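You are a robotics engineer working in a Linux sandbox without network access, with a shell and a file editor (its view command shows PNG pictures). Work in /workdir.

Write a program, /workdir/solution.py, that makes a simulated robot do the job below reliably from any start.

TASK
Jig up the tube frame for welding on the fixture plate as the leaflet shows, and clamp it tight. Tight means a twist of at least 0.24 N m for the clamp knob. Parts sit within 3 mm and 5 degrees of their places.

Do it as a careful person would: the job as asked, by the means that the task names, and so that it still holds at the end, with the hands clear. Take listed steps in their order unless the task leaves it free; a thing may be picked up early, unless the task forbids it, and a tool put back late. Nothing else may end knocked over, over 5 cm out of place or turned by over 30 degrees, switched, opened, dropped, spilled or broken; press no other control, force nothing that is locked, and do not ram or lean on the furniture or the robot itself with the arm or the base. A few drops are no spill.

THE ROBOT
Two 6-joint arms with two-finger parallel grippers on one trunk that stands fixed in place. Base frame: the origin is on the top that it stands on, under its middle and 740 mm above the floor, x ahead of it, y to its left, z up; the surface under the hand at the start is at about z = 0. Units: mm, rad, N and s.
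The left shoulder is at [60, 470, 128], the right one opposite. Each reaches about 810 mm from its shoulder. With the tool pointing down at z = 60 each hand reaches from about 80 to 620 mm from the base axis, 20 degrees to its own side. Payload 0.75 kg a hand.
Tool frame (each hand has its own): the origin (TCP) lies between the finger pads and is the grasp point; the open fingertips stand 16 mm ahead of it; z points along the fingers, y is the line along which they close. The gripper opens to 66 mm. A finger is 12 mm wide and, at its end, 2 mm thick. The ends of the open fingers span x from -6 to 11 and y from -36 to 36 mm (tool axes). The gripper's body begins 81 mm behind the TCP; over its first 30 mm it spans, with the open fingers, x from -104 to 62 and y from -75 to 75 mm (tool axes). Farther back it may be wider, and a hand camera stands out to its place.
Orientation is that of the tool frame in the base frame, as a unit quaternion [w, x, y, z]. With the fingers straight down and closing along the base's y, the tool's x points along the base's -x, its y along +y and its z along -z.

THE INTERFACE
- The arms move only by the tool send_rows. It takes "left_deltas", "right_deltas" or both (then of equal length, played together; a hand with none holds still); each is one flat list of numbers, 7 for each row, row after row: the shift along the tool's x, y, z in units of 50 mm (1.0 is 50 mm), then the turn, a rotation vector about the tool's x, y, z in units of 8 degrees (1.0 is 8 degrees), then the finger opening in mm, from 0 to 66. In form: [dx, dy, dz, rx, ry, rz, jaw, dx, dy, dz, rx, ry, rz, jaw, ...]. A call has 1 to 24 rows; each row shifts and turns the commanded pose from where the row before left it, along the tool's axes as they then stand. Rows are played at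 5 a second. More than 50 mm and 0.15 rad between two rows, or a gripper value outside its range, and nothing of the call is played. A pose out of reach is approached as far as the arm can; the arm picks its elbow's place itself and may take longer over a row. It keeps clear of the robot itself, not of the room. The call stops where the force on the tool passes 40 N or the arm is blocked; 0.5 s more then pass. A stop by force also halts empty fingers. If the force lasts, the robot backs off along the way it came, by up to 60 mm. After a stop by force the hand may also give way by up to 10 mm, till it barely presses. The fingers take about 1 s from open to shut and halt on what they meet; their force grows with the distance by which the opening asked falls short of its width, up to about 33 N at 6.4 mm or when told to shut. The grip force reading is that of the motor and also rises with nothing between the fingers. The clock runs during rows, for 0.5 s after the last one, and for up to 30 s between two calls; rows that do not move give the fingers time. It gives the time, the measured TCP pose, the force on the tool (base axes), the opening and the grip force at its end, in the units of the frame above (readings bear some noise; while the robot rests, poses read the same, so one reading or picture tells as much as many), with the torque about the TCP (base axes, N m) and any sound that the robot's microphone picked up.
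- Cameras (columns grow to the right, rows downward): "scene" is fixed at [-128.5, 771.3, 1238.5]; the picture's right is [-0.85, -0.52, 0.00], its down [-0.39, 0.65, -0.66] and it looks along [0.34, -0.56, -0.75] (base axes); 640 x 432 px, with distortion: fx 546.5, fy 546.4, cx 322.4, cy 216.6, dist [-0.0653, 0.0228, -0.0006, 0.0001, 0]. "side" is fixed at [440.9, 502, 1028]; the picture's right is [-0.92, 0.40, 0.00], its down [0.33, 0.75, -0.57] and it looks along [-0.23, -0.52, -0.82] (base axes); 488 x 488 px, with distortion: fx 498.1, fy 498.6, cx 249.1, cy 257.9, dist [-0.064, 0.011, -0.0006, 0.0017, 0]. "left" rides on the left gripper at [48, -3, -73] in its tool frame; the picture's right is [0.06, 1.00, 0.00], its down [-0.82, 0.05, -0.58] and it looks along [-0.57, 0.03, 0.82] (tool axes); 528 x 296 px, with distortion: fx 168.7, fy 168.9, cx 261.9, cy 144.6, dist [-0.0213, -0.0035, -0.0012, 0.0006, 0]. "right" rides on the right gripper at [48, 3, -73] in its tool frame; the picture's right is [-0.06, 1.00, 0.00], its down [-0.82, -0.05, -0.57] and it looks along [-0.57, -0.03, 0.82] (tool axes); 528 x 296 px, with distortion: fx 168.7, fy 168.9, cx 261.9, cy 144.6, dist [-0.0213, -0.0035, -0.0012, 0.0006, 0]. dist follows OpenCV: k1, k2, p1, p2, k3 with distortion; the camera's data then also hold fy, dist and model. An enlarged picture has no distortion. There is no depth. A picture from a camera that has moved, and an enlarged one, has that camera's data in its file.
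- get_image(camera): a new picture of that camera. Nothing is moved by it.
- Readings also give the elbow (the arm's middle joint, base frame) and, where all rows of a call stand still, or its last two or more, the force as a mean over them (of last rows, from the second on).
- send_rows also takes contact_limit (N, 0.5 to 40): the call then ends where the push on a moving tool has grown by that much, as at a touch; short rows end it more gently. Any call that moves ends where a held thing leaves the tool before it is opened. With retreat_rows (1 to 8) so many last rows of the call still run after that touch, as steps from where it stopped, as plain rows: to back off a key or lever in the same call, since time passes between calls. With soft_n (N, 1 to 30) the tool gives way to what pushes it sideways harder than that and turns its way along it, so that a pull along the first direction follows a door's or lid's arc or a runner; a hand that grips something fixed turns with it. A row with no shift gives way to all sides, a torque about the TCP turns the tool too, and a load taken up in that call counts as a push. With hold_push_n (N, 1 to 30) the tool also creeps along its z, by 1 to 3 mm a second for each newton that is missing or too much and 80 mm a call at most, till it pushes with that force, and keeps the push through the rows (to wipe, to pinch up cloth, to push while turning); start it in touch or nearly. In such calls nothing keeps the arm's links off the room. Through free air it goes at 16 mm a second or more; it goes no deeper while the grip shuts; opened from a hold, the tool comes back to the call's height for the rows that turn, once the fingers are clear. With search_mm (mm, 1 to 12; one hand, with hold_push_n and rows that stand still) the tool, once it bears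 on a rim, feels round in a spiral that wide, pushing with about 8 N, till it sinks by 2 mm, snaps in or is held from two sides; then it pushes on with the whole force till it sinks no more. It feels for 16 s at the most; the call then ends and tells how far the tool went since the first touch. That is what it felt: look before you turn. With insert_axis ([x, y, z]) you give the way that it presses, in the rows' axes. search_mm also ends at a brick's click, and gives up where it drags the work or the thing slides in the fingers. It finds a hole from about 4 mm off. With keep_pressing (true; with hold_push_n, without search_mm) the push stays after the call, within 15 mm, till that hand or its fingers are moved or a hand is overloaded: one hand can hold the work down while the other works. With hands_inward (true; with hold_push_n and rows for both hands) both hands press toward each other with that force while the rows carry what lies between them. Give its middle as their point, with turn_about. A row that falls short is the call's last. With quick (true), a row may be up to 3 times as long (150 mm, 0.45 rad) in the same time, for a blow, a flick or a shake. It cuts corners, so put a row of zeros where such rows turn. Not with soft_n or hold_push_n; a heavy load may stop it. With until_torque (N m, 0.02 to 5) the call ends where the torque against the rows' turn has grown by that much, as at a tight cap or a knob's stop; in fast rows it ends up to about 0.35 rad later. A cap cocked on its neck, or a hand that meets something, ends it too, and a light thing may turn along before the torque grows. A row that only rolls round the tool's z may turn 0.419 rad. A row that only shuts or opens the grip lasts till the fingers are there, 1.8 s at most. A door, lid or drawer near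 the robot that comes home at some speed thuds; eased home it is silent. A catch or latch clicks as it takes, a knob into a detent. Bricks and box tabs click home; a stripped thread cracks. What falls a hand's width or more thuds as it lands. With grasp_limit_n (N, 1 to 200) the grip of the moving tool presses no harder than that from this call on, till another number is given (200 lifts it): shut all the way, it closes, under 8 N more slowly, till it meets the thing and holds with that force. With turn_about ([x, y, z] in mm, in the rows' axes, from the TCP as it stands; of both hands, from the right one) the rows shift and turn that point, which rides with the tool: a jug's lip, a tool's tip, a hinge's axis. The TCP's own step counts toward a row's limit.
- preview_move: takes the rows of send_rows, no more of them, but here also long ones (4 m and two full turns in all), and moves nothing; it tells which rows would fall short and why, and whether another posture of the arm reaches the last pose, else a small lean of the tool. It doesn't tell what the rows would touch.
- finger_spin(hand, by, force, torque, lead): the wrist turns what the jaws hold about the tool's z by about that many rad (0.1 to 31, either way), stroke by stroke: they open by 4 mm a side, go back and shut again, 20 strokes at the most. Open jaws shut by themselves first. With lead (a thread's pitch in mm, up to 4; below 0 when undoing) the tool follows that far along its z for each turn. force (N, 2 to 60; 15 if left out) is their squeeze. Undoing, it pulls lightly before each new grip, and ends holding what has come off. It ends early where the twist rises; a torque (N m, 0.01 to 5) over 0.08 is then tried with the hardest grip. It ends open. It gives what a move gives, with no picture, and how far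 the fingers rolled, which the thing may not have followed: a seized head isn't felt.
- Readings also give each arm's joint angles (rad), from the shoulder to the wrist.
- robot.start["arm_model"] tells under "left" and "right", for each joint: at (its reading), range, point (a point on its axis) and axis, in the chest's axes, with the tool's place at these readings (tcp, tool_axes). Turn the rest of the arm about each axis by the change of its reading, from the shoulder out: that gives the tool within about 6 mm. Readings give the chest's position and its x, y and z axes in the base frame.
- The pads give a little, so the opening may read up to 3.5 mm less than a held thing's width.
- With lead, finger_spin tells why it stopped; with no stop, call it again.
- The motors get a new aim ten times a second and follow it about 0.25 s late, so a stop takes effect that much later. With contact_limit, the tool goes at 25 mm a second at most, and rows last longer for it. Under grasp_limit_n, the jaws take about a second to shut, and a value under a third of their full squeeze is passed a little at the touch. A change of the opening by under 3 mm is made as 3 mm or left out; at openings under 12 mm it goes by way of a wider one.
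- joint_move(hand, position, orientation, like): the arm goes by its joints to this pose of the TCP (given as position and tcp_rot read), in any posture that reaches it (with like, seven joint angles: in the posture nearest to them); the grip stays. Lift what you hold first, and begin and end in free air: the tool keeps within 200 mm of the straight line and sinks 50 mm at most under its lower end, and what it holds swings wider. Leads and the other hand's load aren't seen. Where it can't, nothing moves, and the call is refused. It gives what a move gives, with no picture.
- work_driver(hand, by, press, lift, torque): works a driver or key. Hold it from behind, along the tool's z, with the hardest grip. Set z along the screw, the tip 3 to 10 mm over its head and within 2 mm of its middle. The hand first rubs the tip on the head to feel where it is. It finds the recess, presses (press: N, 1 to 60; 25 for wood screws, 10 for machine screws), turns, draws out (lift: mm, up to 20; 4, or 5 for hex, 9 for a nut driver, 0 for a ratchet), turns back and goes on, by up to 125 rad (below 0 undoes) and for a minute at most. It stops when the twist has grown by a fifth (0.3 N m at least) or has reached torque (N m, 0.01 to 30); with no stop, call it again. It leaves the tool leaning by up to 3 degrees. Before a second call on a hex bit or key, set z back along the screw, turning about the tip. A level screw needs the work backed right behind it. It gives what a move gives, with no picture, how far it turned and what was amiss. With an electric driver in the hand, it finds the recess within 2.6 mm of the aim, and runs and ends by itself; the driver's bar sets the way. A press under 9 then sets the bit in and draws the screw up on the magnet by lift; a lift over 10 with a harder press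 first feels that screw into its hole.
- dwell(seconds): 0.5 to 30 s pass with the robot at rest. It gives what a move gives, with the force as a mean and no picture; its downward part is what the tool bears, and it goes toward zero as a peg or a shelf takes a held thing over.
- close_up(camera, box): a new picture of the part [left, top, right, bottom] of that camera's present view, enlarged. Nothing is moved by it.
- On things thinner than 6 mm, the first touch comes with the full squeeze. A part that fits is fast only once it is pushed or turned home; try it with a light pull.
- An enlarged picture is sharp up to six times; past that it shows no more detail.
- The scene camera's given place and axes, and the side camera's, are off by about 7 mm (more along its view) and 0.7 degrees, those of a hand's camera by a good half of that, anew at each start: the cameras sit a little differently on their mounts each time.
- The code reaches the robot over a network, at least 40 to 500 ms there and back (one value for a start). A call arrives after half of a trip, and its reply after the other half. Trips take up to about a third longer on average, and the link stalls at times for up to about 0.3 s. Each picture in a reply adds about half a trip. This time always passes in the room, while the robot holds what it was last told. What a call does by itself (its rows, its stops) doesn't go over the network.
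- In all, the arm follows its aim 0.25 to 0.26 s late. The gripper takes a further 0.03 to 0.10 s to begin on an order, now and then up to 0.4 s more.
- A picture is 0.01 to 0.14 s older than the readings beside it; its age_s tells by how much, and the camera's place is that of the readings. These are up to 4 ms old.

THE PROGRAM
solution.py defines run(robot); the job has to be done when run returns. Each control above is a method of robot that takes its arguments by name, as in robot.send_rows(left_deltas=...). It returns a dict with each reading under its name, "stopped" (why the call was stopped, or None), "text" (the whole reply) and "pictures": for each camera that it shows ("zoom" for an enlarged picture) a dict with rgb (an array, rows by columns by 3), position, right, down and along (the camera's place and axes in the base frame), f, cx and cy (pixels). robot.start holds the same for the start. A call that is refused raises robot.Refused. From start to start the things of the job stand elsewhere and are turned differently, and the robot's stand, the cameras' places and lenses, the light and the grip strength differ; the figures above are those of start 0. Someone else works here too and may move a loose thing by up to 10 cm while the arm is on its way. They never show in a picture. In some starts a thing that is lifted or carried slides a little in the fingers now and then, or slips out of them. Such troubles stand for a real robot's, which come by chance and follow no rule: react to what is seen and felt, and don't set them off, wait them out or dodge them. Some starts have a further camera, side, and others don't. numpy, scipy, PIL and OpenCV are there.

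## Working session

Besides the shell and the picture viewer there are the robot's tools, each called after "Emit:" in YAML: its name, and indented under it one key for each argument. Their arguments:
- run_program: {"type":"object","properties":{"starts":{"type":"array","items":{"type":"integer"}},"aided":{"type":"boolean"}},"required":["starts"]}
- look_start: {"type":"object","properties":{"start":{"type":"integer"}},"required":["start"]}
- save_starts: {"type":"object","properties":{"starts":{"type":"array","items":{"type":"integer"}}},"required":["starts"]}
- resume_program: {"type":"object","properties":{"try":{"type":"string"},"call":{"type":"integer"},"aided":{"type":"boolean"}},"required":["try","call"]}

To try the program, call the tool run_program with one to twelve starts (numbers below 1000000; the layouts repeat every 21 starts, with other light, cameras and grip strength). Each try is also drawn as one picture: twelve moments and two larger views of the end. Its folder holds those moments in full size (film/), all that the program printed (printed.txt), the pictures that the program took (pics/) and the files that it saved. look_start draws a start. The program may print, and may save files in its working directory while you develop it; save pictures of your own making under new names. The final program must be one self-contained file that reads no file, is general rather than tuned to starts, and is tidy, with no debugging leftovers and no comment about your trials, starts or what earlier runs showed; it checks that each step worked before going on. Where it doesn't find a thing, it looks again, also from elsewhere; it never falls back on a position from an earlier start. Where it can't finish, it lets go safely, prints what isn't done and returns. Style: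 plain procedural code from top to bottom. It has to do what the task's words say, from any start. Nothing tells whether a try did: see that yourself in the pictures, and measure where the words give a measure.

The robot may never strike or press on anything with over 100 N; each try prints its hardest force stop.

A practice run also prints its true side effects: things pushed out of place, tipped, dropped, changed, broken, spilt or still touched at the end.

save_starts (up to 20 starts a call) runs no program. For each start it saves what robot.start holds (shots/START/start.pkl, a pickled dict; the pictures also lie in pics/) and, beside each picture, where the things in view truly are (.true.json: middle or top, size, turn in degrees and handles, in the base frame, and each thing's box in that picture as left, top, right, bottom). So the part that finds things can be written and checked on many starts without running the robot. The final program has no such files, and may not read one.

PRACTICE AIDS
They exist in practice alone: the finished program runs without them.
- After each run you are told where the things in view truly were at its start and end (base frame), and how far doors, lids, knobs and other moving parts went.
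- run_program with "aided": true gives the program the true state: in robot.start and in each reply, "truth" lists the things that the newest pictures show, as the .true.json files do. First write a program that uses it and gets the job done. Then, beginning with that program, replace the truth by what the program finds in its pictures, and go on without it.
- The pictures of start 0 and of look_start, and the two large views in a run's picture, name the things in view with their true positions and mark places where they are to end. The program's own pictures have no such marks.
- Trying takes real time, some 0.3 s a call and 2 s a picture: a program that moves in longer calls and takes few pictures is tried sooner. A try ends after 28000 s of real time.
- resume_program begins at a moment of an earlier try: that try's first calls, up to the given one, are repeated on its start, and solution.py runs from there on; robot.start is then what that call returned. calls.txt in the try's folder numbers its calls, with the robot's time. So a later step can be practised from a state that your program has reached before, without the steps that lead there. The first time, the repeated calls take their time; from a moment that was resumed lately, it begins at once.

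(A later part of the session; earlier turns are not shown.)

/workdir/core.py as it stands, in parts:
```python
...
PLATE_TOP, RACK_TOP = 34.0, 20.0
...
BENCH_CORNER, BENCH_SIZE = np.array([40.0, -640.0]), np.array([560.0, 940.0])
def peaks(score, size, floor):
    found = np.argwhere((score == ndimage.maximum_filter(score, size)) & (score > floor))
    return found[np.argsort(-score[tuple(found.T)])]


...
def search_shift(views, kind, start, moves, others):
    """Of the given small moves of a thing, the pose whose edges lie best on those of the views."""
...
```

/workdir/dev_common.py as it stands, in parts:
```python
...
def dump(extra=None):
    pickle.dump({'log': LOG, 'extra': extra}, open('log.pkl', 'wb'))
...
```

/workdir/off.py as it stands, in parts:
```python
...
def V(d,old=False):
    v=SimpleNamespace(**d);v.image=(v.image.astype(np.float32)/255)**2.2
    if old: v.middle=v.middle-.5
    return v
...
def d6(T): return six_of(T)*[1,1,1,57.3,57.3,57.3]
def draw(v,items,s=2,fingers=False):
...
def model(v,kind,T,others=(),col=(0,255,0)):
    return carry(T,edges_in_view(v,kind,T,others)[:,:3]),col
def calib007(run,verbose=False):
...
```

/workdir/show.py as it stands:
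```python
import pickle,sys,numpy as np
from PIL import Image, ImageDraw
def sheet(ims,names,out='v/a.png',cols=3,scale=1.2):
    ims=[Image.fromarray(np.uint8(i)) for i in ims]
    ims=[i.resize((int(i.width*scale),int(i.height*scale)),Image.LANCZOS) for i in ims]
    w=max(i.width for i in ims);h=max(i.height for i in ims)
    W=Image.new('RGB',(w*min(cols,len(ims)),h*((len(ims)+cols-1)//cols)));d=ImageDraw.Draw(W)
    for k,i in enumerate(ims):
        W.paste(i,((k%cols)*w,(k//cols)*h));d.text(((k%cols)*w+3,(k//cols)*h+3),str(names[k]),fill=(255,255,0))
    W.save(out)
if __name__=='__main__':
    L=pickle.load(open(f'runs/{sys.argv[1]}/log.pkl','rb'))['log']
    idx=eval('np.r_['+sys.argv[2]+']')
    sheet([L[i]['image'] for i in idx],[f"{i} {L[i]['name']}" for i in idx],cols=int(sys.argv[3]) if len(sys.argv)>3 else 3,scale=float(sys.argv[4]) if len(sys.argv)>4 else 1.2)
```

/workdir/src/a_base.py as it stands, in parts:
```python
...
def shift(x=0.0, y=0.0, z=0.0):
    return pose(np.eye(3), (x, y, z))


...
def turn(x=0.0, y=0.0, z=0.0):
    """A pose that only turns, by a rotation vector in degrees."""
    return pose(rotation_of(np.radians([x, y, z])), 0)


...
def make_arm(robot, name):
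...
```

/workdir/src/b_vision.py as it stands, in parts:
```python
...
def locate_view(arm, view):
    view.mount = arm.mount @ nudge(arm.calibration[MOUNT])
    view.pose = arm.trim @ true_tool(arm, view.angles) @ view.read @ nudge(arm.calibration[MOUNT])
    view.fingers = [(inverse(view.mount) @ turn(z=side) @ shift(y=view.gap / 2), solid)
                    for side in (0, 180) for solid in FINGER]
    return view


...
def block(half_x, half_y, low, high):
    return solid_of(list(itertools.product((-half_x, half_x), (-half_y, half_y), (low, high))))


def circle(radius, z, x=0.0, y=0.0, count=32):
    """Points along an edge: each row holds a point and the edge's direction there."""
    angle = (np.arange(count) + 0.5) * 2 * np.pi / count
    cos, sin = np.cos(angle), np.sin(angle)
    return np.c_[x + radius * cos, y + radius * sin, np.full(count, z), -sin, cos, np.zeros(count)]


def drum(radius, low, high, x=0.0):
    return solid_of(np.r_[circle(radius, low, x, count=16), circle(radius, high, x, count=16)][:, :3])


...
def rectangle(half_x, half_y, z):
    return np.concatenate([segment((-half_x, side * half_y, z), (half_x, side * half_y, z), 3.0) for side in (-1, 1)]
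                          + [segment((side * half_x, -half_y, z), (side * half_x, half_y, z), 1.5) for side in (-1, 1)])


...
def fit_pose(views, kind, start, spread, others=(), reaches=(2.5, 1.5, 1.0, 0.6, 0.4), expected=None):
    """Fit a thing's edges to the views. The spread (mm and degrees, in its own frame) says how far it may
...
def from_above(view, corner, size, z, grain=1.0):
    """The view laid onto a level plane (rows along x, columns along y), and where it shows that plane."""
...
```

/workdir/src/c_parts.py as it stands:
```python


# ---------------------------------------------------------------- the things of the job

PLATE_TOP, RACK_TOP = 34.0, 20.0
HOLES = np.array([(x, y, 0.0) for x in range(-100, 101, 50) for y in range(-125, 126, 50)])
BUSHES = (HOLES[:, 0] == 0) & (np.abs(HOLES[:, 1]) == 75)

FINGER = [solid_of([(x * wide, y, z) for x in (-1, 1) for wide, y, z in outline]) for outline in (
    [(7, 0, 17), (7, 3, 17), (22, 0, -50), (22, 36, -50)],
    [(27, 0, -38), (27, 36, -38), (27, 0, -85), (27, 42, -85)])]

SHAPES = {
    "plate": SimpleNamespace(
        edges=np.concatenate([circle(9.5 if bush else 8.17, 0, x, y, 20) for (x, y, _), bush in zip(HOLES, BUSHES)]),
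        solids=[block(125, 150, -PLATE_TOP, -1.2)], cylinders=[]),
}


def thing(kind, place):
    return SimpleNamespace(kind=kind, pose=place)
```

```bash
cd /workdir && cat off.py an5.py dev_common.py build.sh exp2.py; grep -n "def find_plate" -A70 vis0.py
```

```text
import pickle,sys,time
from core import *
from show import sheet
np.set_printoptions(suppress=True,linewidth=200,precision=2)
def V(d,old=False):
    v=SimpleNamespace(**d);v.image=(v.image.astype(np.float32)/255)**2.2
    if old: v.middle=v.middle-.5
    return v
def rgb(v): return np.uint8(np.round(np.clip(v.image,0,1)**(1/2.2)*255))
def d6(T): return six_of(T)*[1,1,1,57.3,57.3,57.3]
def draw(v,items,s=2,fingers=False):
    im=cv2.resize(rgb(v),None,fx=s,fy=s,interpolation=cv2.INTER_CUBIC)
    if fingers:
        H,W=v.image.shape[:2];g=np.stack(np.meshgrid(np.arange(0,W,3),np.arange(0,H,3)),-1).reshape(-1,2)
        K=np.array([[v.focal[0],0,v.middle[0]],[0,v.focal[1],v.middle[1]],[0,0,1]])
        n=cv2.undistortPoints(g[:,None].astype(float),K,v.lens)[:,0]
        ok=visible(v,carry(v.pose,np.c_[n,np.ones(len(n))]*300),[])
        for u in g[~ok]: im[u[1]*s,u[0]*s]=(255,0,255)
    for pts,col in items:
        for u in (project(v,pts)+.5)*s-.5 if len(pts) else []:
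            if np.isfinite(u).all() and abs(u).max()<1e4: cv2.circle(im,(int(u[0]*16),int(u[1]*16)),14,col,-1,cv2.LINE_AA,4)
    return im
def model(v,kind,T,others=(),col=(0,255,0)):
    return carry(T,edges_in_view(v,kind,T,others)[:,:3]),col
def calib007(run,verbose=False):
    D=pickle.load(open(f'runs/{run}/log.pkl','rb'));arm=make_arm(SimpleNamespace(start=D['extra']),'right')
    L=[V(d,True) for d in D['log'] if d['name']!='scene']
    v=locate_view(arm,L[0]);P=spot_plate(v);plate=thing('plate',shift(*P[:2,3],PLATE_TOP)@turn(z=heading(P)))
    sight_plate(arm,plate,v,P,doubt=3)
    for v in L[1:20]:
        t=time.time();locate_view(arm,v);ok=sight_plate(arm,plate,v,plate.pose,doubt=12)
        if verbose: print(v.name,ok,d6(inverse(plate.pose)@v.pose@arm.sightings[-1][2]),round(time.time()-t,2))
    x,y,z,yaw=arm.calibration[STAND];plate.pose=inverse(nudge([x,y,0,0,0,yaw]))@plate.pose;arm.calibration[STAND]=[0,0,z,0]
    for v in L: locate_view(arm,v)
    return D,arm,plate,L
from off import *
for run in ('007_start2','007_start6'):
    D,arm,plate,L=calib007(run,run[-1]=='6')
    c=arm.calibration;print('dq',np.degrees(c[:6]),'sag',np.degrees(c[6:12]),'mount',c[12:15],np.degrees(c[15:18]),c[18:],d6(plate.pose))
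    R=np.array([d6(inverse(plate.pose)@true_tool(arm,a)@r@nudge(c[MOUNT])@s) for a,r,s,w in arm.sightings]);print(R.std(0),abs(R).max(0))
sheet([draw(L[i],[model(L[i],'plate',plate.pose)],1,True) for i in (0,8,39,45,46,49)],range(6))


import pickle, time
np.set_printoptions(suppress=True, linewidth=200, precision=2)
LOG = []
def keep(name, view, **k):
    d = dict(vars(view)); d['image'] = np.round(view.image**(1/2.2)*255).astype(np.uint8); d.update(k); d['name'] = name
    LOG.append(d)
def dump(extra=None):
    pickle.dump({'log': LOG, 'extra': extra}, open('log.pkl', 'wb'))
def run(robot):
    try:
        experiment(robot)
    except Exception as e:
        import traceback; print('CRASH', traceback.format_exc()[-700:])
    finally:
        dump(robot.start)
#!/bin/bash
cat src/*.py dev_common.py $1 > solution.py
cat src/*.py > core.py
python3 -c "import ast;ast.parse(open('solution.py').read())"
def experiment(robot):
    arm=make_arm(robot,'right');left=make_arm(robot,'left')
    move(left,hand_pose([300,470,260]))
    P=np.array([295,-205,0])
    def shot(name,T,boxes=(),**k):
        move(arm,T,rest=3,**k);keep(name,look(arm))
        for i,b in enumerate(boxes): keep(name+'z%d'%i,look(arm,b))
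    shot('cal',hand_pose([220,-215,280]),[[132,0,396,148]])
    shot('cal',hand_pose([250,-215,160]),[[132,0,396,148]])
    for d,yaw,pitch,roll in (((-40,0,90),0,0,0),((0,0,90),0,25,0),((0,-70,90),90,-15,0),((80,-70,90),90,20,0),((60,60,90),-90,0,15),((-60,80,90),-90,20,0),((-60,-60,90),0,-25,-20),((20,80,90),0,0,20)):
        shot('cal',hand_pose(P+d,yaw,pitch,roll),[[132,0,396,148]])
    T=robot.start['truth'];T=T['things'] if isinstance(T,dict) else T
    def c(n,k=0): return np.array([t for t in T if t['name']==n][k]['centre'])
    move(arm,hand_pose([300,-300,200]))
    shot('rack',hand_pose([330,-440,250]))
    s=c('round stop')
    shot('stop',hand_pose(s+[10,0,80]),[[198,30,330,104]])
    shot('stop',hand_pose(s+[-20,30,70],-90,-30),[[198,30,330,104],[198,100,330,174]])
    f=c('fence bar')
    shot('fence',hand_pose(f+[0,0,110],-90,0),[[132,0,396,148]])
    shot('fence',hand_pose(f+[-10,0,130],0,0),[[132,0,396,148]])
    k=c('clamp knob')
    shot('knob',hand_pose(k+[0,60,90],-90,-25),[[198,30,330,104],[198,80,330,154]])
    move(arm,hand_pose([300,-300,200]))
    shot('strap',hand_pose([400,-200,150],0,-10),[[132,30,396,178]])
    shot('tubes',hand_pose([280,-30,220],90,0))
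    shot('tubes',hand_pose([240,0,230],0,0))
    shot('tubes',hand_pose([260,30,120],0,0),[[132,0,396,148]])
    move(arm,hand_pose([330,-80,180],0,0))
    for j in (66,50,36,24,12,0):
        move(arm,hand_pose([330,-60,120],-90,10),jaw=j,rest=6);keep('finger',look(arm));keep('fingerz',look(arm,[176,70,352,170]))
    for yaw,j in ((0,66),(50,66),(140,66),(50,30)):
        move(arm,hand_pose([300,-150,120],yaw,0),jaw=j,rest=6)
        sc=robot.start['pictures']['scene']
        v=SimpleNamespace(pose=camera_pose(sc),lens=sc['dist'],focal=np.array([sc['f']]*2),middle=np.array([sc['cx'],sc['cy']]))
        u=project(v,np.array([300,-150,220.]))
        z=robot.close_up(camera='scene',box=[int(u[0]-100),int(max(u[1]-70,0)),int(u[0]+100),int(u[1]+70)])['pictures']['zoom']
        LOG.append(dict(name='scene',image=z['rgb'],pic=z,tool=arm.read,angles=arm.angles))
79:def find_plate(p,z=32):
80-    T=camT(p);top=rectify(p,T,0,600,-650,250,z).astype(np.float32)
81-    g=top.mean(2);yel=(top[...,0]+top[...,1])/2-top[...,2]
82-    ring=ndi.gaussian_filter(yel,5)-ndi.maximum_filter(ndi.gaussian_filter(yel,2),footprint=np.array([[abs(np.hypot(i,j)-22)<.7 for j in range(-23,24)] for i in range(-23,24)]))
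83-    dark=ndi.gaussian_filter(g,12)-ndi.gaussian_filter(g,4)
84-    pk=np.argwhere((ring==ndi.maximum_filter(ring,21))&(ring>3))
85-    best=None
86-    for a in pk:
87-        for b in pk:
88-            d=(b-a).astype(float);L=np.linalg.norm(d)
89-            if d[1]<=0 or not 135<L<170: continue
90-            ey=d/150;exx=np.array([ey[1],-ey[0]]);c=(a+b)/2
91-            h=c+HOLES[:,:1]*exx+HOLES[:,1:2]*ey
92-            sc=np.minimum(ndi.map_coordinates(dark,h[~BUSH].T,order=1),6).mean()+min(ring[tuple(a)],ring[tuple(b)],20)/10
93-            if best is None or sc>best[0]: best=(sc,h)
94-    h=best[1];obj=[];im=[]
95-    for H,q,b in zip(HOLES,h,BUSH):
96-        i,j=np.round(q).astype(int);w=(ring if b else dark)[i-8:i+9,j-8:j+9]
97-        k=np.unravel_index(w.argmax(),w.shape)
98-        if w.max()>3 and 0<k[0]<16 and 0<k[1]<16: obj.append(H);im.append([i+k[0]-8,j+k[1]-8-650,z])
99-    Pc=app(inv(T),np.array(im,float));n=Pc[:,:2]/Pc[:,2:]
100-    from scipy.optimize import least_squares
101-    d=h[-1]-h[-6];c=h.mean(0)
102-    P=pose(Rot.from_euler('z',np.arctan2(-d[0],d[1])).as_matrix(),[c[0],c[1]-650,z]);C=inv(P)@T
103-    def f(v):
104-        Q=app(inv(C@ex(v)),np.array(obj));return ((Q[:,:2]/Q[:,2:]-n)*170).ravel()
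105-    return C@ex(least_squares(f,np.zeros(6),loss='cauchy',x_scale=[1,1,1,.003,.003,.003]).x)
106-JI=[0,1,3,4,5,6]
107-class Kin:
108-    def __init__(s,start,hand):
109-        m=start['arm_model'][hand]
110-        s.q0=np.array(m['at'])[JI];s.pt=np.array(m['point'])[JI]+[0,0,128];s.ax=np.array(m['axis'])[JI]
111-        s.ax/=np.linalg.norm(s.ax,axis=1)[:,None]
112-        u,_,vt=np.linalg.svd(np.array(m['tool_axes']).T);s.T0=pose(u@vt,np.array(m['tcp'])+[0,0,128])
113-    def fk(s,q,full=False):
114-        T=np.eye(4);pts=[];axs=[]
115-        for k in range(6):
116-            pts.append(app(T,s.pt[k]));axs.append(T[:3,:3]@s.ax[k])
117-            R=cv2.Rodrigues(s.ax[k]*(q[k]-s.q0[k]))[0]
118-            T=T@pose(R,s.pt[k]-R@s.pt[k])
119-        T=T@s.T0
120-        return (T,np.array(pts),np.array(axs)) if full else T
121-    def jac(s,q):
122-        T,p,a=s.fk(q,True)
123-        return np.r_[np.cross(a,T[:3,3]-p).T,a.T]
124-    def ik(s,T,q):
125-        q=np.array(q,float)
126-        for i in range(8):
127-            F=s.fk(q);e=np.r_[T[:3,3]-F[:3,3],Rot.from_matrix(T[:3,:3]@F[:3,:3].T).as_rotvec()]
128-            q=q+np.linalg.solve(s.jac(q),e)
129-        return q
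```

```bash
cd /workdir && cat > an6.py <<'E'
from off import *
D=pickle.load(open('runs/007_start2/log.pkl','rb'));arm=make_arm(SimpleNamespace(start=D['extra']),'right')
L=[V(d,True) for d in D['log'] if d['name']!='scene']
for v in L: locate_view(arm,v)
v=L[0]
top,seen=from_above(v,BENCH_CORNER,BENCH_SIZE,PLATE_TOP)
t=np.uint8(top**(1/2.2)*255);t[~seen]//=3
ims=[draw(L[i],[],1,True) for i in (0,39,45,49)]
a=np.vstack([np.hstack(ims[:2]),np.hstack(ims[2:])]);b=np.zeros((560,1056,3),np.uint8);b[:,:940]=t[::-1,::-1]
cv2.imwrite('v/a.png',np.vstack([a,b])[...,::-1])
E
python3 an6.py
```

```text
(no output)
```

View /workdir/v/a.png

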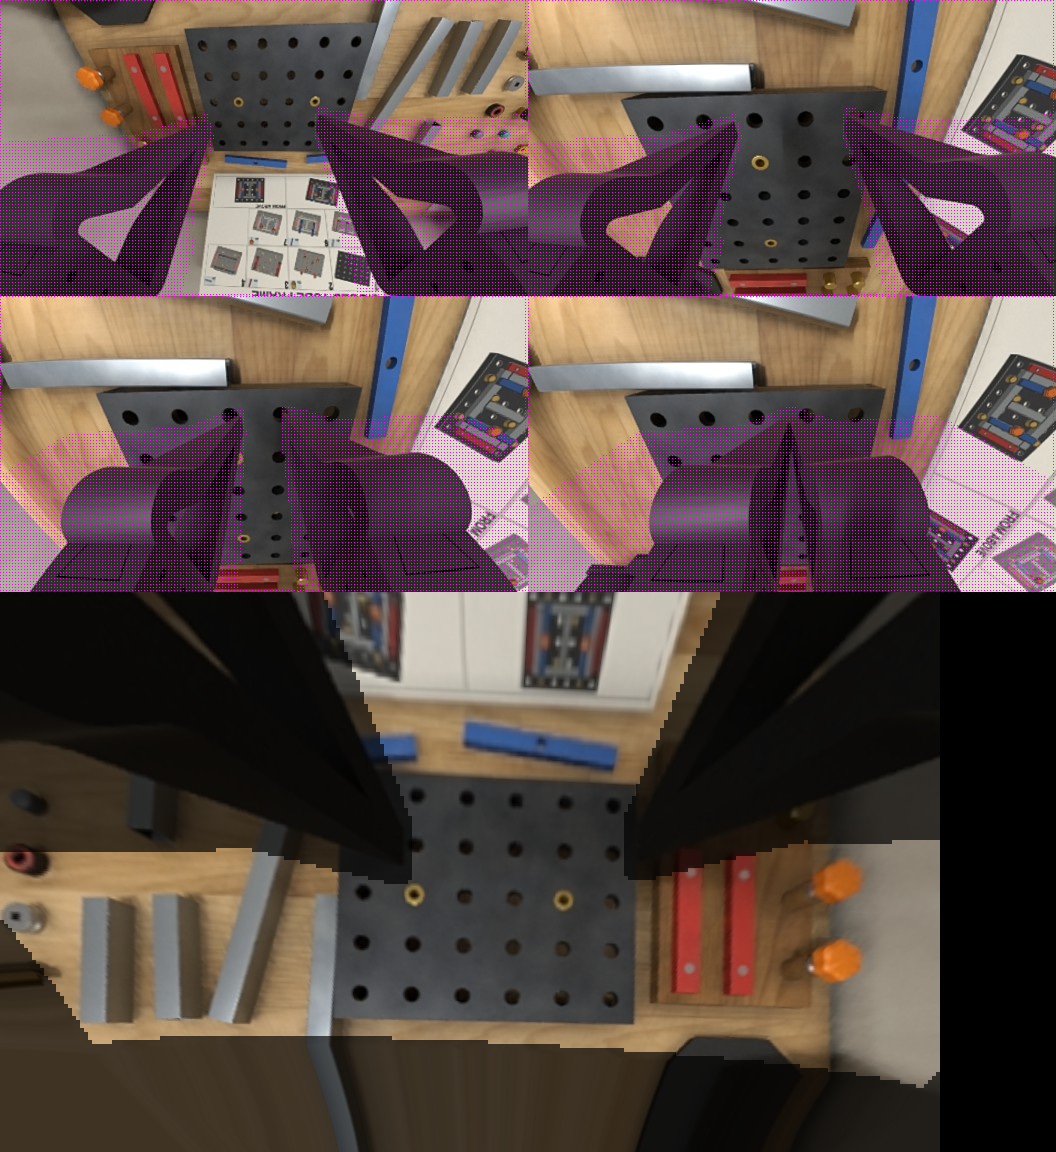

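```bash
cd /workdir && cat >> an6.py <<'E'
top = np.log(top + 0.004)
yellow, grey = (top[..., 0] + top[..., 1]) / 2 - top[..., 2], top.mean(2)
rim = np.abs(np.hypot(*np.mgrid[-23:24, -23:24]) - 22) < 0.7
Ls=[ndimage.gaussian_filter(layer, 5) - cv2.dilate(ndimage.gaussian_filter(layer, 2),rim.astype(np.uint8)) for layer in (yellow, grey)]
bush=seen*np.minimum(*Ls)
for p in peaks(bush,21,.1)[:12]: print(p,[round(float(l[tuple(p)]),2) for l in Ls])
hole = seen * (ndimage.gaussian_filter(grey, 12) - ndimage.gaussian_filter(grey, 4))
print([(tuple(map(int,p)),round(float(hole[tuple(p)]),2)) for p in peaks(hole,21,.1)[:30]])
print(top.shape,top.dtype)
E
python3 an6.py
```

```text
[246 381] [0.73, 0.32]
[264 524] [0.85, 0.22]
[((158, 579), 1.97), ((157, 528), 1.92), ((155, 477), 1.71), ((209, 578), 1.64), ((288, 898), 1.64), ((207, 527), 1.61), ((259, 576), 1.55), ((294, 921), 1.42), ((353, 472), 1.31), ((356, 522), 1.31), ((153, 428), 1.3), ((304, 474), 1.2), ((151, 378), 1.18), ((351, 424), 1.16), ((306, 524), 1.13), ((302, 424), 1.1), ((479, 546), 1.09), ((346, 326), 1.09), ((205, 476), 1.08), ((348, 374), 1.08), ((150, 328), 1.06), ((235, 924), 0.99), ((299, 326), 0.98), ((256, 475), 0.98), ((301, 375), 0.97), ((127, 601), 0.93), ((180, 895), 0.9), ((559, 544), 0.88), ((470, 405), 0.88), ((467, 355), 0.87)]
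(560, 940, 3) float32
```

```bash
cd /workdir && python3 - <<'E'
s=open('src/d_calib.py').read()
old=s[s.index("    top = np.log(top + 0.004)"):s.index("    hole = seen")]
new='''    yellow, grey = np.sqrt(top) @ np.float32([0.5, 0.5, -1]), np.log(top + 0.004).mean(2)
    rim = np.uint8(np.abs(np.hypot(*np.mgrid[-23:24, -23:24]) - 22) < 0.7)
    bush = 10 * seen * (ndimage.gaussian_filter(yellow, 5) - cv2.dilate(ndimage.gaussian_filter(yellow, 2), rim))
'''
open('src/d_calib.py','w').write(s.replace(old,new))
E
./build.sh exp2.py && python3 an5.py
```

```text
dq [-0.    0.12 -0.03 -2.29  1.16 -1.09] sag [ 0.    0.08 -0.07 -0.33 -0.21  0.  ] mount [-0.48 -2.86 -4.15] [ 0.21 -0.03  0.02] [0.  0.  0.5 0. ] [ 298.75 -205.68   34.      0.      0.     -0.53]
[0.18 0.21 0.16 0.07 0.08 0.03] [0.39 0.42 0.33 0.33 0.39 0.05]
calz0 True [ 0.04  0.17 -0.04  0.09  0.07  0.01] 0.15
cal True [ 0.27  1.55 -0.11 -0.05 -0.05  0.17] 0.22
calz0 True [ 0.06  0.13 -0.1   0.03  0.07  0.04] 0.24
cal True [ 0.1   0.02  0.09  0.02 -0.03 -0.  ] 0.27
calz0 True [-0.05  0.07 -0.04 -0.   -0.01  0.  ] 0.28
cal True [ 0.69 -0.35 -0.67 -0.39 -0.09  0.05] 0.36
calz0 True [ 0.01  0.02  0.06 -0.01 -0.04 -0.02] 0.56
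cal True [2.03 2.12 0.19 0.05 0.21 0.06] 0.62
calz0 True [-0.01 -0.02 -0.03 -0.    0.03  0.01] 0.56
cal True [-0.11  0.1   0.08 -0.01  0.09  0.01] 0.8
calz0 True [-0.07  0.05  0.11 -0.01 -0.02 -0.01] 0.98
cal True [-0.23  0.11  0.15 -0.1  -0.02  0.02] 0.72
calz0 True [ 0.02  0.08 -0.15  0.15 -0.11  0.06] 1.16
cal True [-0.2   0.23  0.09 -0.05  0.02  0.01] 1.23
calz0 True [-0.03  0.11  0.29 -0.1  -0.03  0.  ] 1.09
cal True [-0.22  0.1  -0.28  0.06 -0.02  0.06] 1.4
calz0 True [-0.03  0.2  -0.13  0.13  0.    0.09] 1.24
cal True [-0.05 -0.1  -0.26 -0.07 -0.03  0.  ] 1.03
calz0 True [ 0.01 -0.01 -0.24  0.04  0.1   0.04] 1.3
dq [-0.   -0.49  0.71  2.69 -1.05 -1.48] sag [ 0.    0.04 -0.13 -0.22  0.02  0.  ] mount [1.38 0.02 0.42] [-0.3  -0.05 -0.05] [0.   0.   1.75 0.  ] [ 295.71 -194.83   34.      0.      0.      0.87]
[0.1  0.07 0.13 0.06 0.05 0.03] [0.26 0.17 0.28 0.18 0.1  0.08]
```

```bash
cd /workdir && cat > cache007.py <<'E'
from off import *
for run in ('007_start2','007_start6'):
    D,arm,plate,L=calib007(run)
    arm.robot=None
    pickle.dump((D['extra'],arm,plate,L),open(f'v/{run}.pkl','wb'))
    T=D['extra']['truth'];T=T['things'] if isinstance(T,dict) else T
    if run[-1]=='2': print(T[0])
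    for t in T:
        if t['centre'][1]<230: print(t['name'],t['centre'],t['size'],t.get('turn',t.get('yaw_deg')))
E
python3 cache007.py; python3 show.py 007_start2 21,22,23,24,25,26,27,28,29,30,31,32 3 1 2>&1 | tail -3; cat show.py
```

```text
{'name': 'round stop', 'centre': [404.0, -407.0, 23.0], 'size': [24.0, 24.0, 34.0], 'yaw': -90.0, 'tilt': 0, 'foot_top_z': [6.0, 40.0]}
round stop [404.0, -407.0, 23.0] [24.0, 24.0, 34.0] None
round stop [404.0, -464.0, 23.0] [24.0, 24.0, 34.0] None
round stop [403.0, -521.0, 23.0] [24.0, 24.0, 34.0] None
round stop [459.0, -408.0, 23.0] [24.0, 24.0, 34.0] None
round stop [459.0, -465.0, 23.0] [24.0, 24.0, 34.0] None
round stop [458.0, -522.0, 23.0] [24.0, 24.0, 34.0] None
fence bar [284.0, -406.0, 20.0] [24.0, 150.0, 27.0] None
fence bar [284.0, -463.0, 20.0] [24.0, 150.0, 27.0] None
long tube [187.0, -33.0, 13.0] [224.0, 25.0, 25.0] None
long tube [279.0, 38.0, 13.0] [224.0, 25.0, 25.0] None
short tube [232.0, 116.0, 13.0] [124.0, 25.0, 25.0] None
short tube [420.0, 146.0, 13.0] [124.0, 25.0, 25.0] None
short tube [227.0, 184.0, 13.0] [124.0, 25.0, 25.0] None
clamp strap [462.0, -31.0, 5.0] [170.0, 22.0, 10.0] None
clamp strap [482.0, -252.0, 5.0] [170.0, 22.0, 10.0] None
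clamp knob [238.0, -526.0, 41.0] [36.0, 36.0, 68.0] None
round stop [424.0, -433.0, 23.0] [24.0, 24.0, 34.0] None
round stop [424.0, -490.0, 23.0] [24.0, 24.0, 34.0] None
round stop [424.0, -547.0, 23.0] [24.0, 24.0, 34.0] None
round stop [479.0, -433.0, 23.0] [24.0, 24.0, 34.0] None
round stop [479.0, -490.0, 23.0] [24.0, 24.0, 34.0] None
round stop [479.0, -547.0, 23.0] [24.0, 24.0, 34.0] None
fence bar [304.0, -434.0, 20.0] [24.0, 150.0, 27.0] None
fence bar [304.0, -491.0, 20.0] [24.0, 150.0, 27.0] None
long tube [309.0, 0.0, 13.0] [224.0, 25.0, 25.0] None
long tube [309.0, 54.0, 13.0] [224.0, 25.0, 25.0] None
short tube [228.0, 104.0, 13.0] [124.0, 25.0, 25.0] None
short tube [421.0, 134.0, 13.0] [124.0, 25.0, 25.0] None
short tube [160.0, 172.0, 13.0] [124.0, 25.0, 25.0] None
clamp strap [452.0, -44.0, 5.0] [170.0, 22.0, 10.0] None
clamp strap [471.0, -238.0, 5.0] [170.0, 22.0, 10.0] None
clamp knob [259.0, -554.0, 41.0] [36.0, 36.0, 68.0] None
import pickle,sys,numpy as np
from PIL import Image, ImageDraw
def sheet(ims,names,out='v/a.png',cols=3,scale=1.2):
    ims=[Image.fromarray(np.uint8(i)) for i in ims]
    ims=[i.resize((int(i.width*scale),int(i.height*scale)),Image.LANCZOS) for i in ims]
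    w=max(i.width for i in ims);h=max(i.height for i in ims)
    W=Image.new('RGB',(w*min(cols,len(ims)),h*((len(ims)+cols-1)//cols)));d=ImageDraw.Draw(W)
    for k,i in enumerate(ims):
        W.paste(i,((k%cols)*w,(k//cols)*h));d.text(((k%cols)*w+3,(k//cols)*h+3),str(names[k]),fill=(255,255,0))
    W.save(out)
if __name__=='__main__':
    L=pickle.load(open(f'runs/{sys.argv[1]}/log.pkl','rb'))['log']
    idx=eval('np.r_['+sys.argv[2]+']')
    sheet([L[i]['image'] for i in idx],[f"{i} {L[i]['name']}" for i in idx],cols=int(sys.argv[3]) if len(sys.argv)>3 else 3,scale=float(sys.argv[4]) if len(sys.argv)>4 else 1.2)
```

View /workdir/v/a.png

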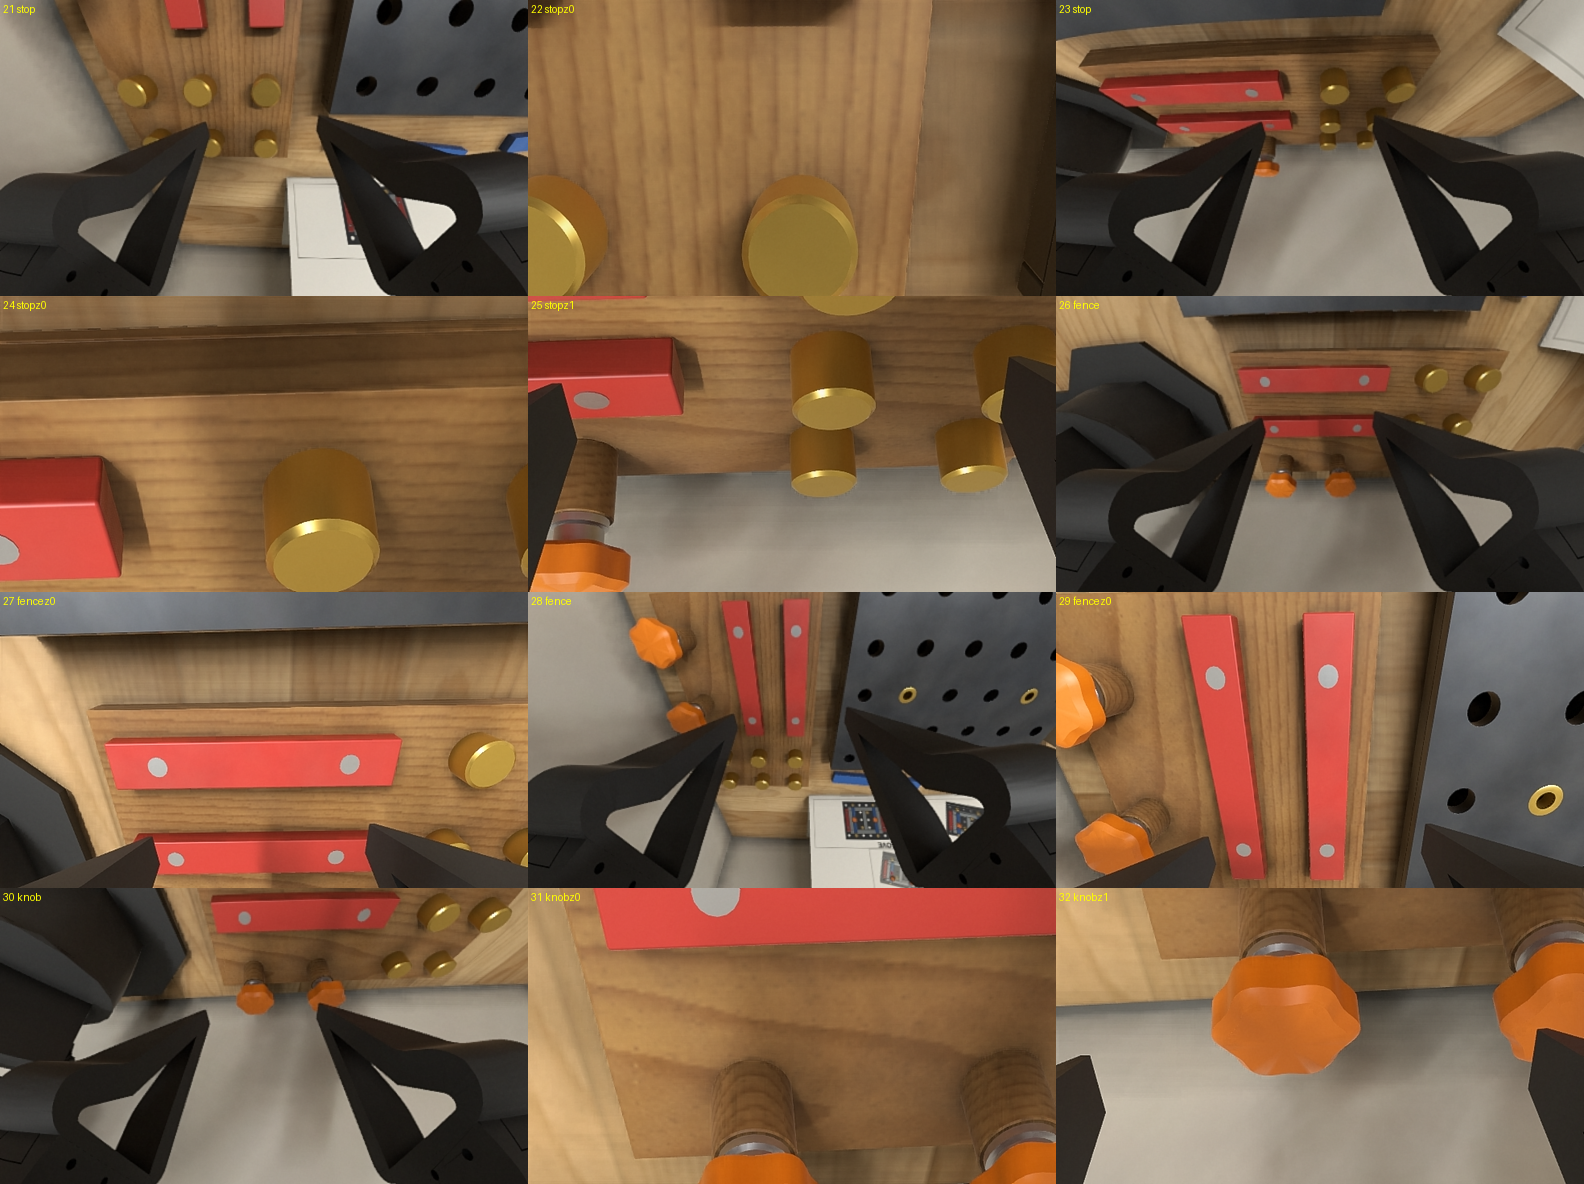

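```bash
cd /workdir && python3 - <<'E'
s=open('src/c_parts.py').read()
i=s.index("SHAPES = {")
s=s[:i]+'''
def lobes(z):
    """The outline of the knob's six-lobed head."""
    angle = (np.arange(48) + 0.5) * np.pi / 24
    points = [np.c_[np.cos(at), np.sin(at), 0 * at] * (16.6 + 1.4 * np.cos(6 * at))[:, None] for at in (angle, angle + 0.01)]
    ahead = points[1] - points[0]
    return np.c_[points[0] + [0, 0, z], ahead / np.linalg.norm(ahead, axis=1)[:, None]]


def bar(half_x, half_y, height, *marks):
    return SimpleNamespace(edges=np.concatenate([rectangle(half_x, half_y, 0), *marks]),
                           solids=[block(half_x, half_y, -height, 0)], cylinders=[])


# The origin of each thing is the middle of its top, and its x runs along its length.
SHAPES = {
    "plate": SimpleNamespace(
        edges=np.concatenate([circle(9.5 if bush else 8.17, 0, x, y, 20) for (x, y, _), bush in zip(HOLES, BUSHES)]),
        solids=[block(125, 150, -PLATE_TOP, -1.2)], cylinders=[]),
    "stop": SimpleNamespace(
        edges=np.concatenate([circle(10.5, 0), circle(12, -1.5), circle(12, -20)]),
        solids=[drum(11.9, -20, -1.5)], cylinders=[(12, -19, -2)]),
    "fence": bar(75, 12, 13, circle(5, 0, -50, count=24), circle(5, 0, 50, count=24)),
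    "long tube": bar(112, 12.5, 25),
    "short tube": bar(62, 12.5, 25),
    "strap": bar(85, 11, 10, circle(5, 0)),
    "knob": SimpleNamespace(edges=np.concatenate([lobes(-1), lobes(-13)]), solids=[drum(15, -13, -1)], cylinders=[]),
}


def thing(kind, place):
    return SimpleNamespace(kind=kind, pose=place)
'''
open('src/c_parts.py','w').write(s)
E
./build.sh exp2.py
cat >> off.py <<'E'
KIND={'round stop':'stop','fence bar':'fence','clamp strap':'strap','clamp knob':'knob','long tube':'long tube','short tube':'short tube'}
def truth_things(T):
    T=T['things'] if isinstance(T,dict) else T
    return [thing(KIND[t['name']],shift(*t['centre'][:2],t['foot_top_z'][1])@turn(z=t['yaw']+(90 if t['name']=='fence bar' else 0))) for t in T if t['name'] in KIND]
def load(run): return pickle.load(open(f'v/{run}.pkl','rb'))
E
cat > an7.py <<'E'
from off import *
for run in ('007_start6','007_start2'):
    S,arm,plate,L=load(run);TT=truth_things(S['truth']);ims=[]
    for k,idx in ((0,[22]),(0,[24]),(1,[25]),(6,[27]),(6,[29]),(15,[32]),(14,[34]),(9,[38]),(10,[38])):
        t=TT[k];vs=[L[i] for i in idx];o=[x for x in TT if x is not t]
        st=search_shift(vs,t.kind,t.pose,[shift(x,y)@turn(z=a) for x in range(-6,7) for y in range(-6,7) for a in ([0] if t.kind!='knob' else range(0,60,10))],o)
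        f=fit_pose(vs,t.kind,st,np.array([3,3,.3,.01,.01,5 if t.kind!='stop' else .01]),o)
        print(t.kind,idx,d6(t.pose)[[0,1,2,5]],d6(f.pose)[[0,1,2,5]],round(f.share,2),f.count)
        ims.append(draw(vs[0],[model(vs[0],t.kind,f.pose,o)],2))
sheet(ims,range(9),scale=.6)
for i,im in enumerate(ims): cv2.imwrite(f'v/o{i}.png',im[...,::-1])
E
python3 an7.py
```

```text
stop [22] [ 424.   -433.     40.    -90.01] [ 424.9  -426.99   39.97  -90.01] 0.35 33
stop [24] [ 424.   -433.     40.    -90.01] [ 423.84 -428.76   40.04  -90.01] 0.61 39
stop [25] [ 424.   -490.     40.    -90.01] [ 424.98 -487.76   40.04  -90.01] 0.45 47
fence [27] [ 304. -434.   33.    0.] [ 302.91 -428.55   32.91    0.98] 0.74 134
fence [29] [ 304. -434.   33.    0.] [ 302.65 -428.31   33.09    1.12] 0.92 165
knob [32] [ 259.   -554.     75.    -90.01] [ 260.88 -550.15   75.02  -60.11] 0.25 19
strap [34] [ 471.   -238.     10.    -79.01] [ 468.38 -231.91   10.07  -77.85] 0.75 95
long tube [38] [309.  54.  25.   0.] [312.    59.12  25.01   1.44] 0.56 53
short tube [38] [228. 104.  25.  -4.] [224.09 108.81  24.99  -4.81] 0.3 19
stop [22] [ 404.   -407.     40.    -90.01] [ 402.56 -413.53   40.02  -90.01] 0.36 28
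stop [24] [ 404.   -407.     40.    -90.01] [ 399.95 -414.25   40.14  -90.01] 0.79 72
stop [25] [ 404.   -464.     40.    -90.01] [ 398.91 -471.57   40.18  -90.01] 0.7 72
fence [27] [ 284. -406.   33.    0.] [ 278.92 -411.74   32.88   -0.87] 0.8 144
fence [29] [ 284. -406.   33.    0.] [ 280.08 -411.92   32.78   -0.82] 0.93 168
knob [32] [ 238.   -526.     75.    -90.01] [ 233.43 -530.14   75.    -61.11] 0.28 21
strap [34] [ 482.   -252.     10.    -96.01] [ 480.48 -259.52   10.26  -96.86] 0.91 156
long tube [38] [279.  38.  25. -13.] [280.76  32.3   24.99 -13.  ] 0.67 61
short tube [38] [232. 116.  25.   4.] [236.28 114.4   25.     3.16] 0.65 46
```

View /workdir/v/a.png

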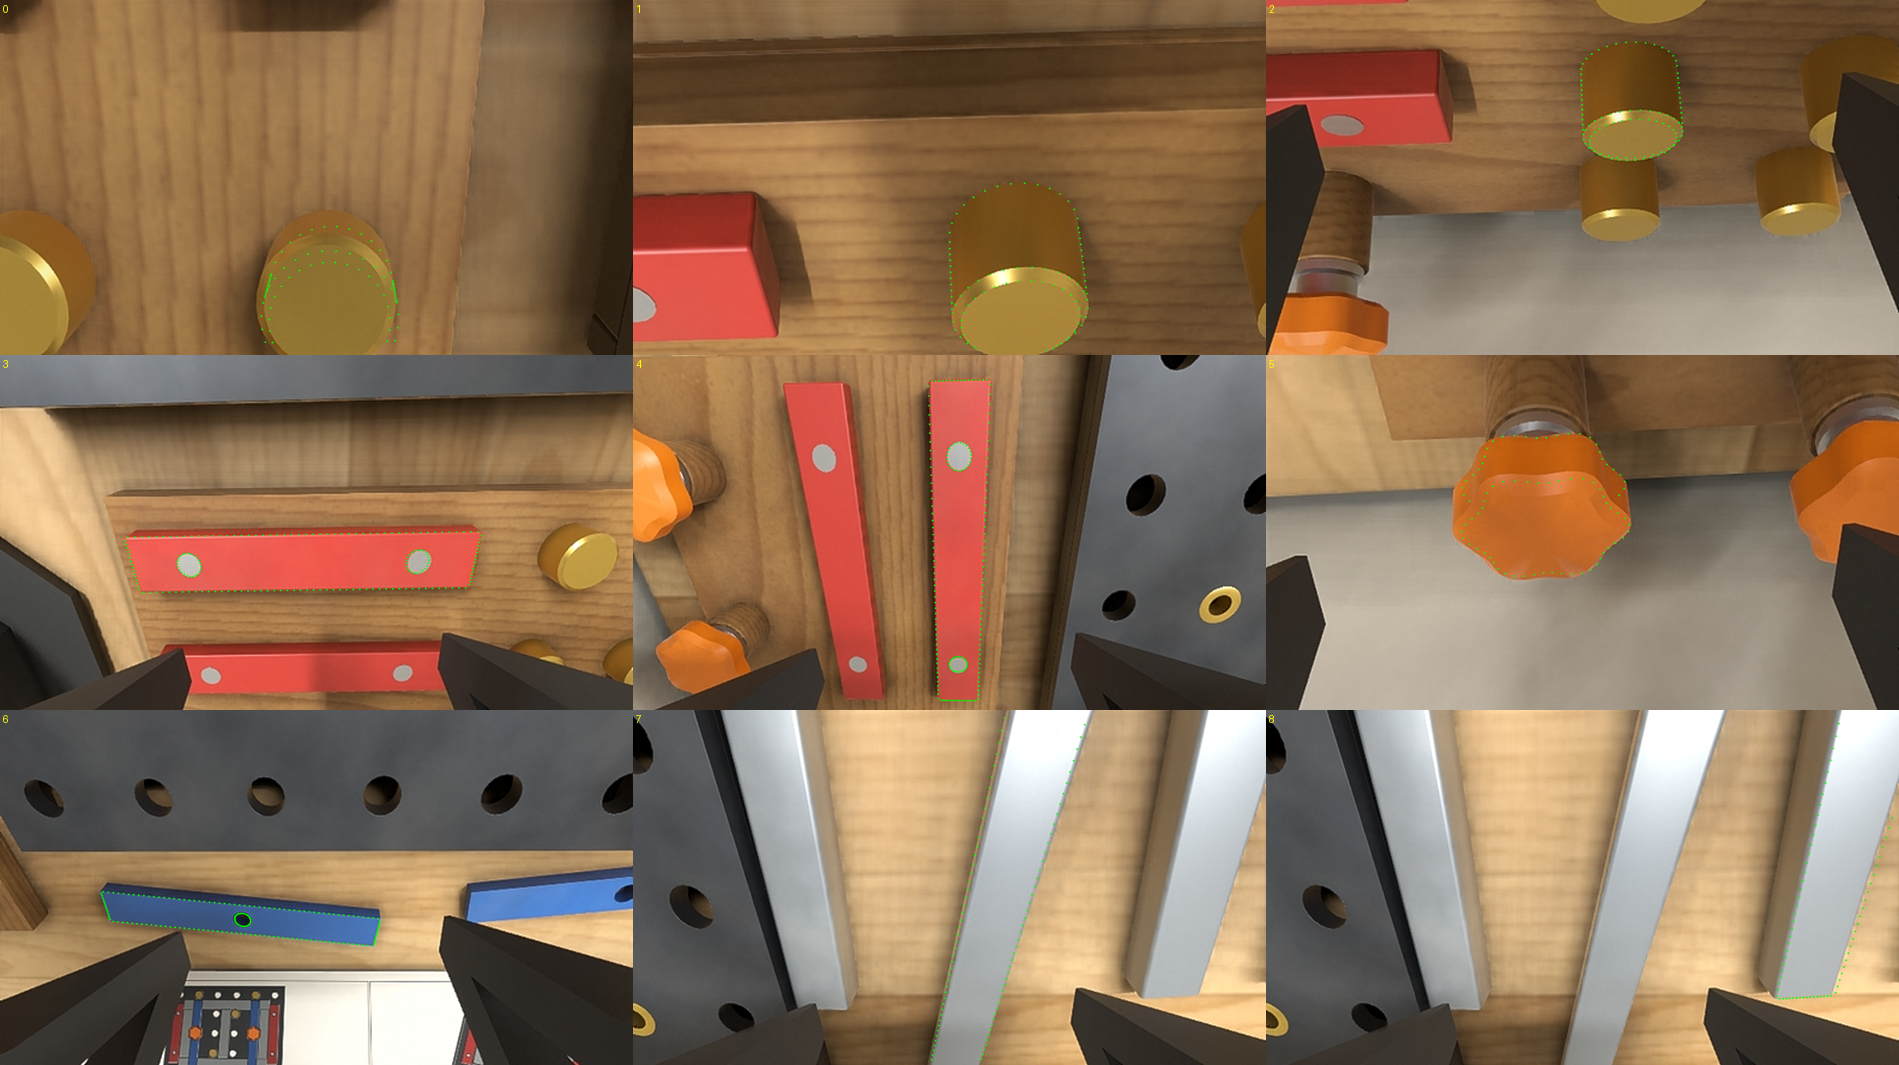

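```bash
cd /workdir && cat > an8.py <<'E'
from off import *
# triangulate finger geometry: fingers translate along tool y with the gap, so a feature seen at 2 gaps gives 3D
S,arm,plate,L=load('007_start2')
ims=[]
for i in (39,45,49,40,46,50):
    v=L[i];print(i,v.gap,v.focal,v.middle)
    im=np.uint8(np.clip(v.image*2.5,0,1)**(1/2.6)*255);im=cv2.resize(im,None,fx=1.5,fy=1.5,interpolation=cv2.INTER_CUBIC)
    for x in range(0,528,50): cv2.line(im,(int((x+.5)*1.5),0),(int((x+.5)*1.5),8),(255,0,0));cv2.putText(im,str(x),(int(x*1.5),20),0,.4,(255,0,0))
    for y in range(0,296,50): cv2.line(im,(0,int((y+.5)*1.5)),(8,int((y+.5)*1.5)),(255,0,0));cv2.putText(im,str(y),(10,int(y*1.5)+4),0,.4,(255,0,0))
    ims.append(im)
sheet([ims[k] for k in (0,3,1,4,2,5)],range(6),cols=2,scale=1)
print(L[39].mount.round(3))
E
python3 an8.py
```

```text
39 66.0 [168.7 168.9] [261.4 144.1]
45 24.1 [168.7 168.9] [261.4 144.1]
49 0.0 [168.7 168.9] [261.4 144.1]
40 66.0 [495.5 495.5] [257.4 220.3]
46 24.1 [495.5 495.5] [257.4 220.3]
50 0.0 [495.5 495.5] [257.4 220.3]
[[ -0.06  -0.82  -0.57  53.37]
 [  1.    -0.05  -0.04   2.4 ]
 [  0.    -0.57   0.82 -74.46]
 [  0.     0.     0.     1.  ]]
```

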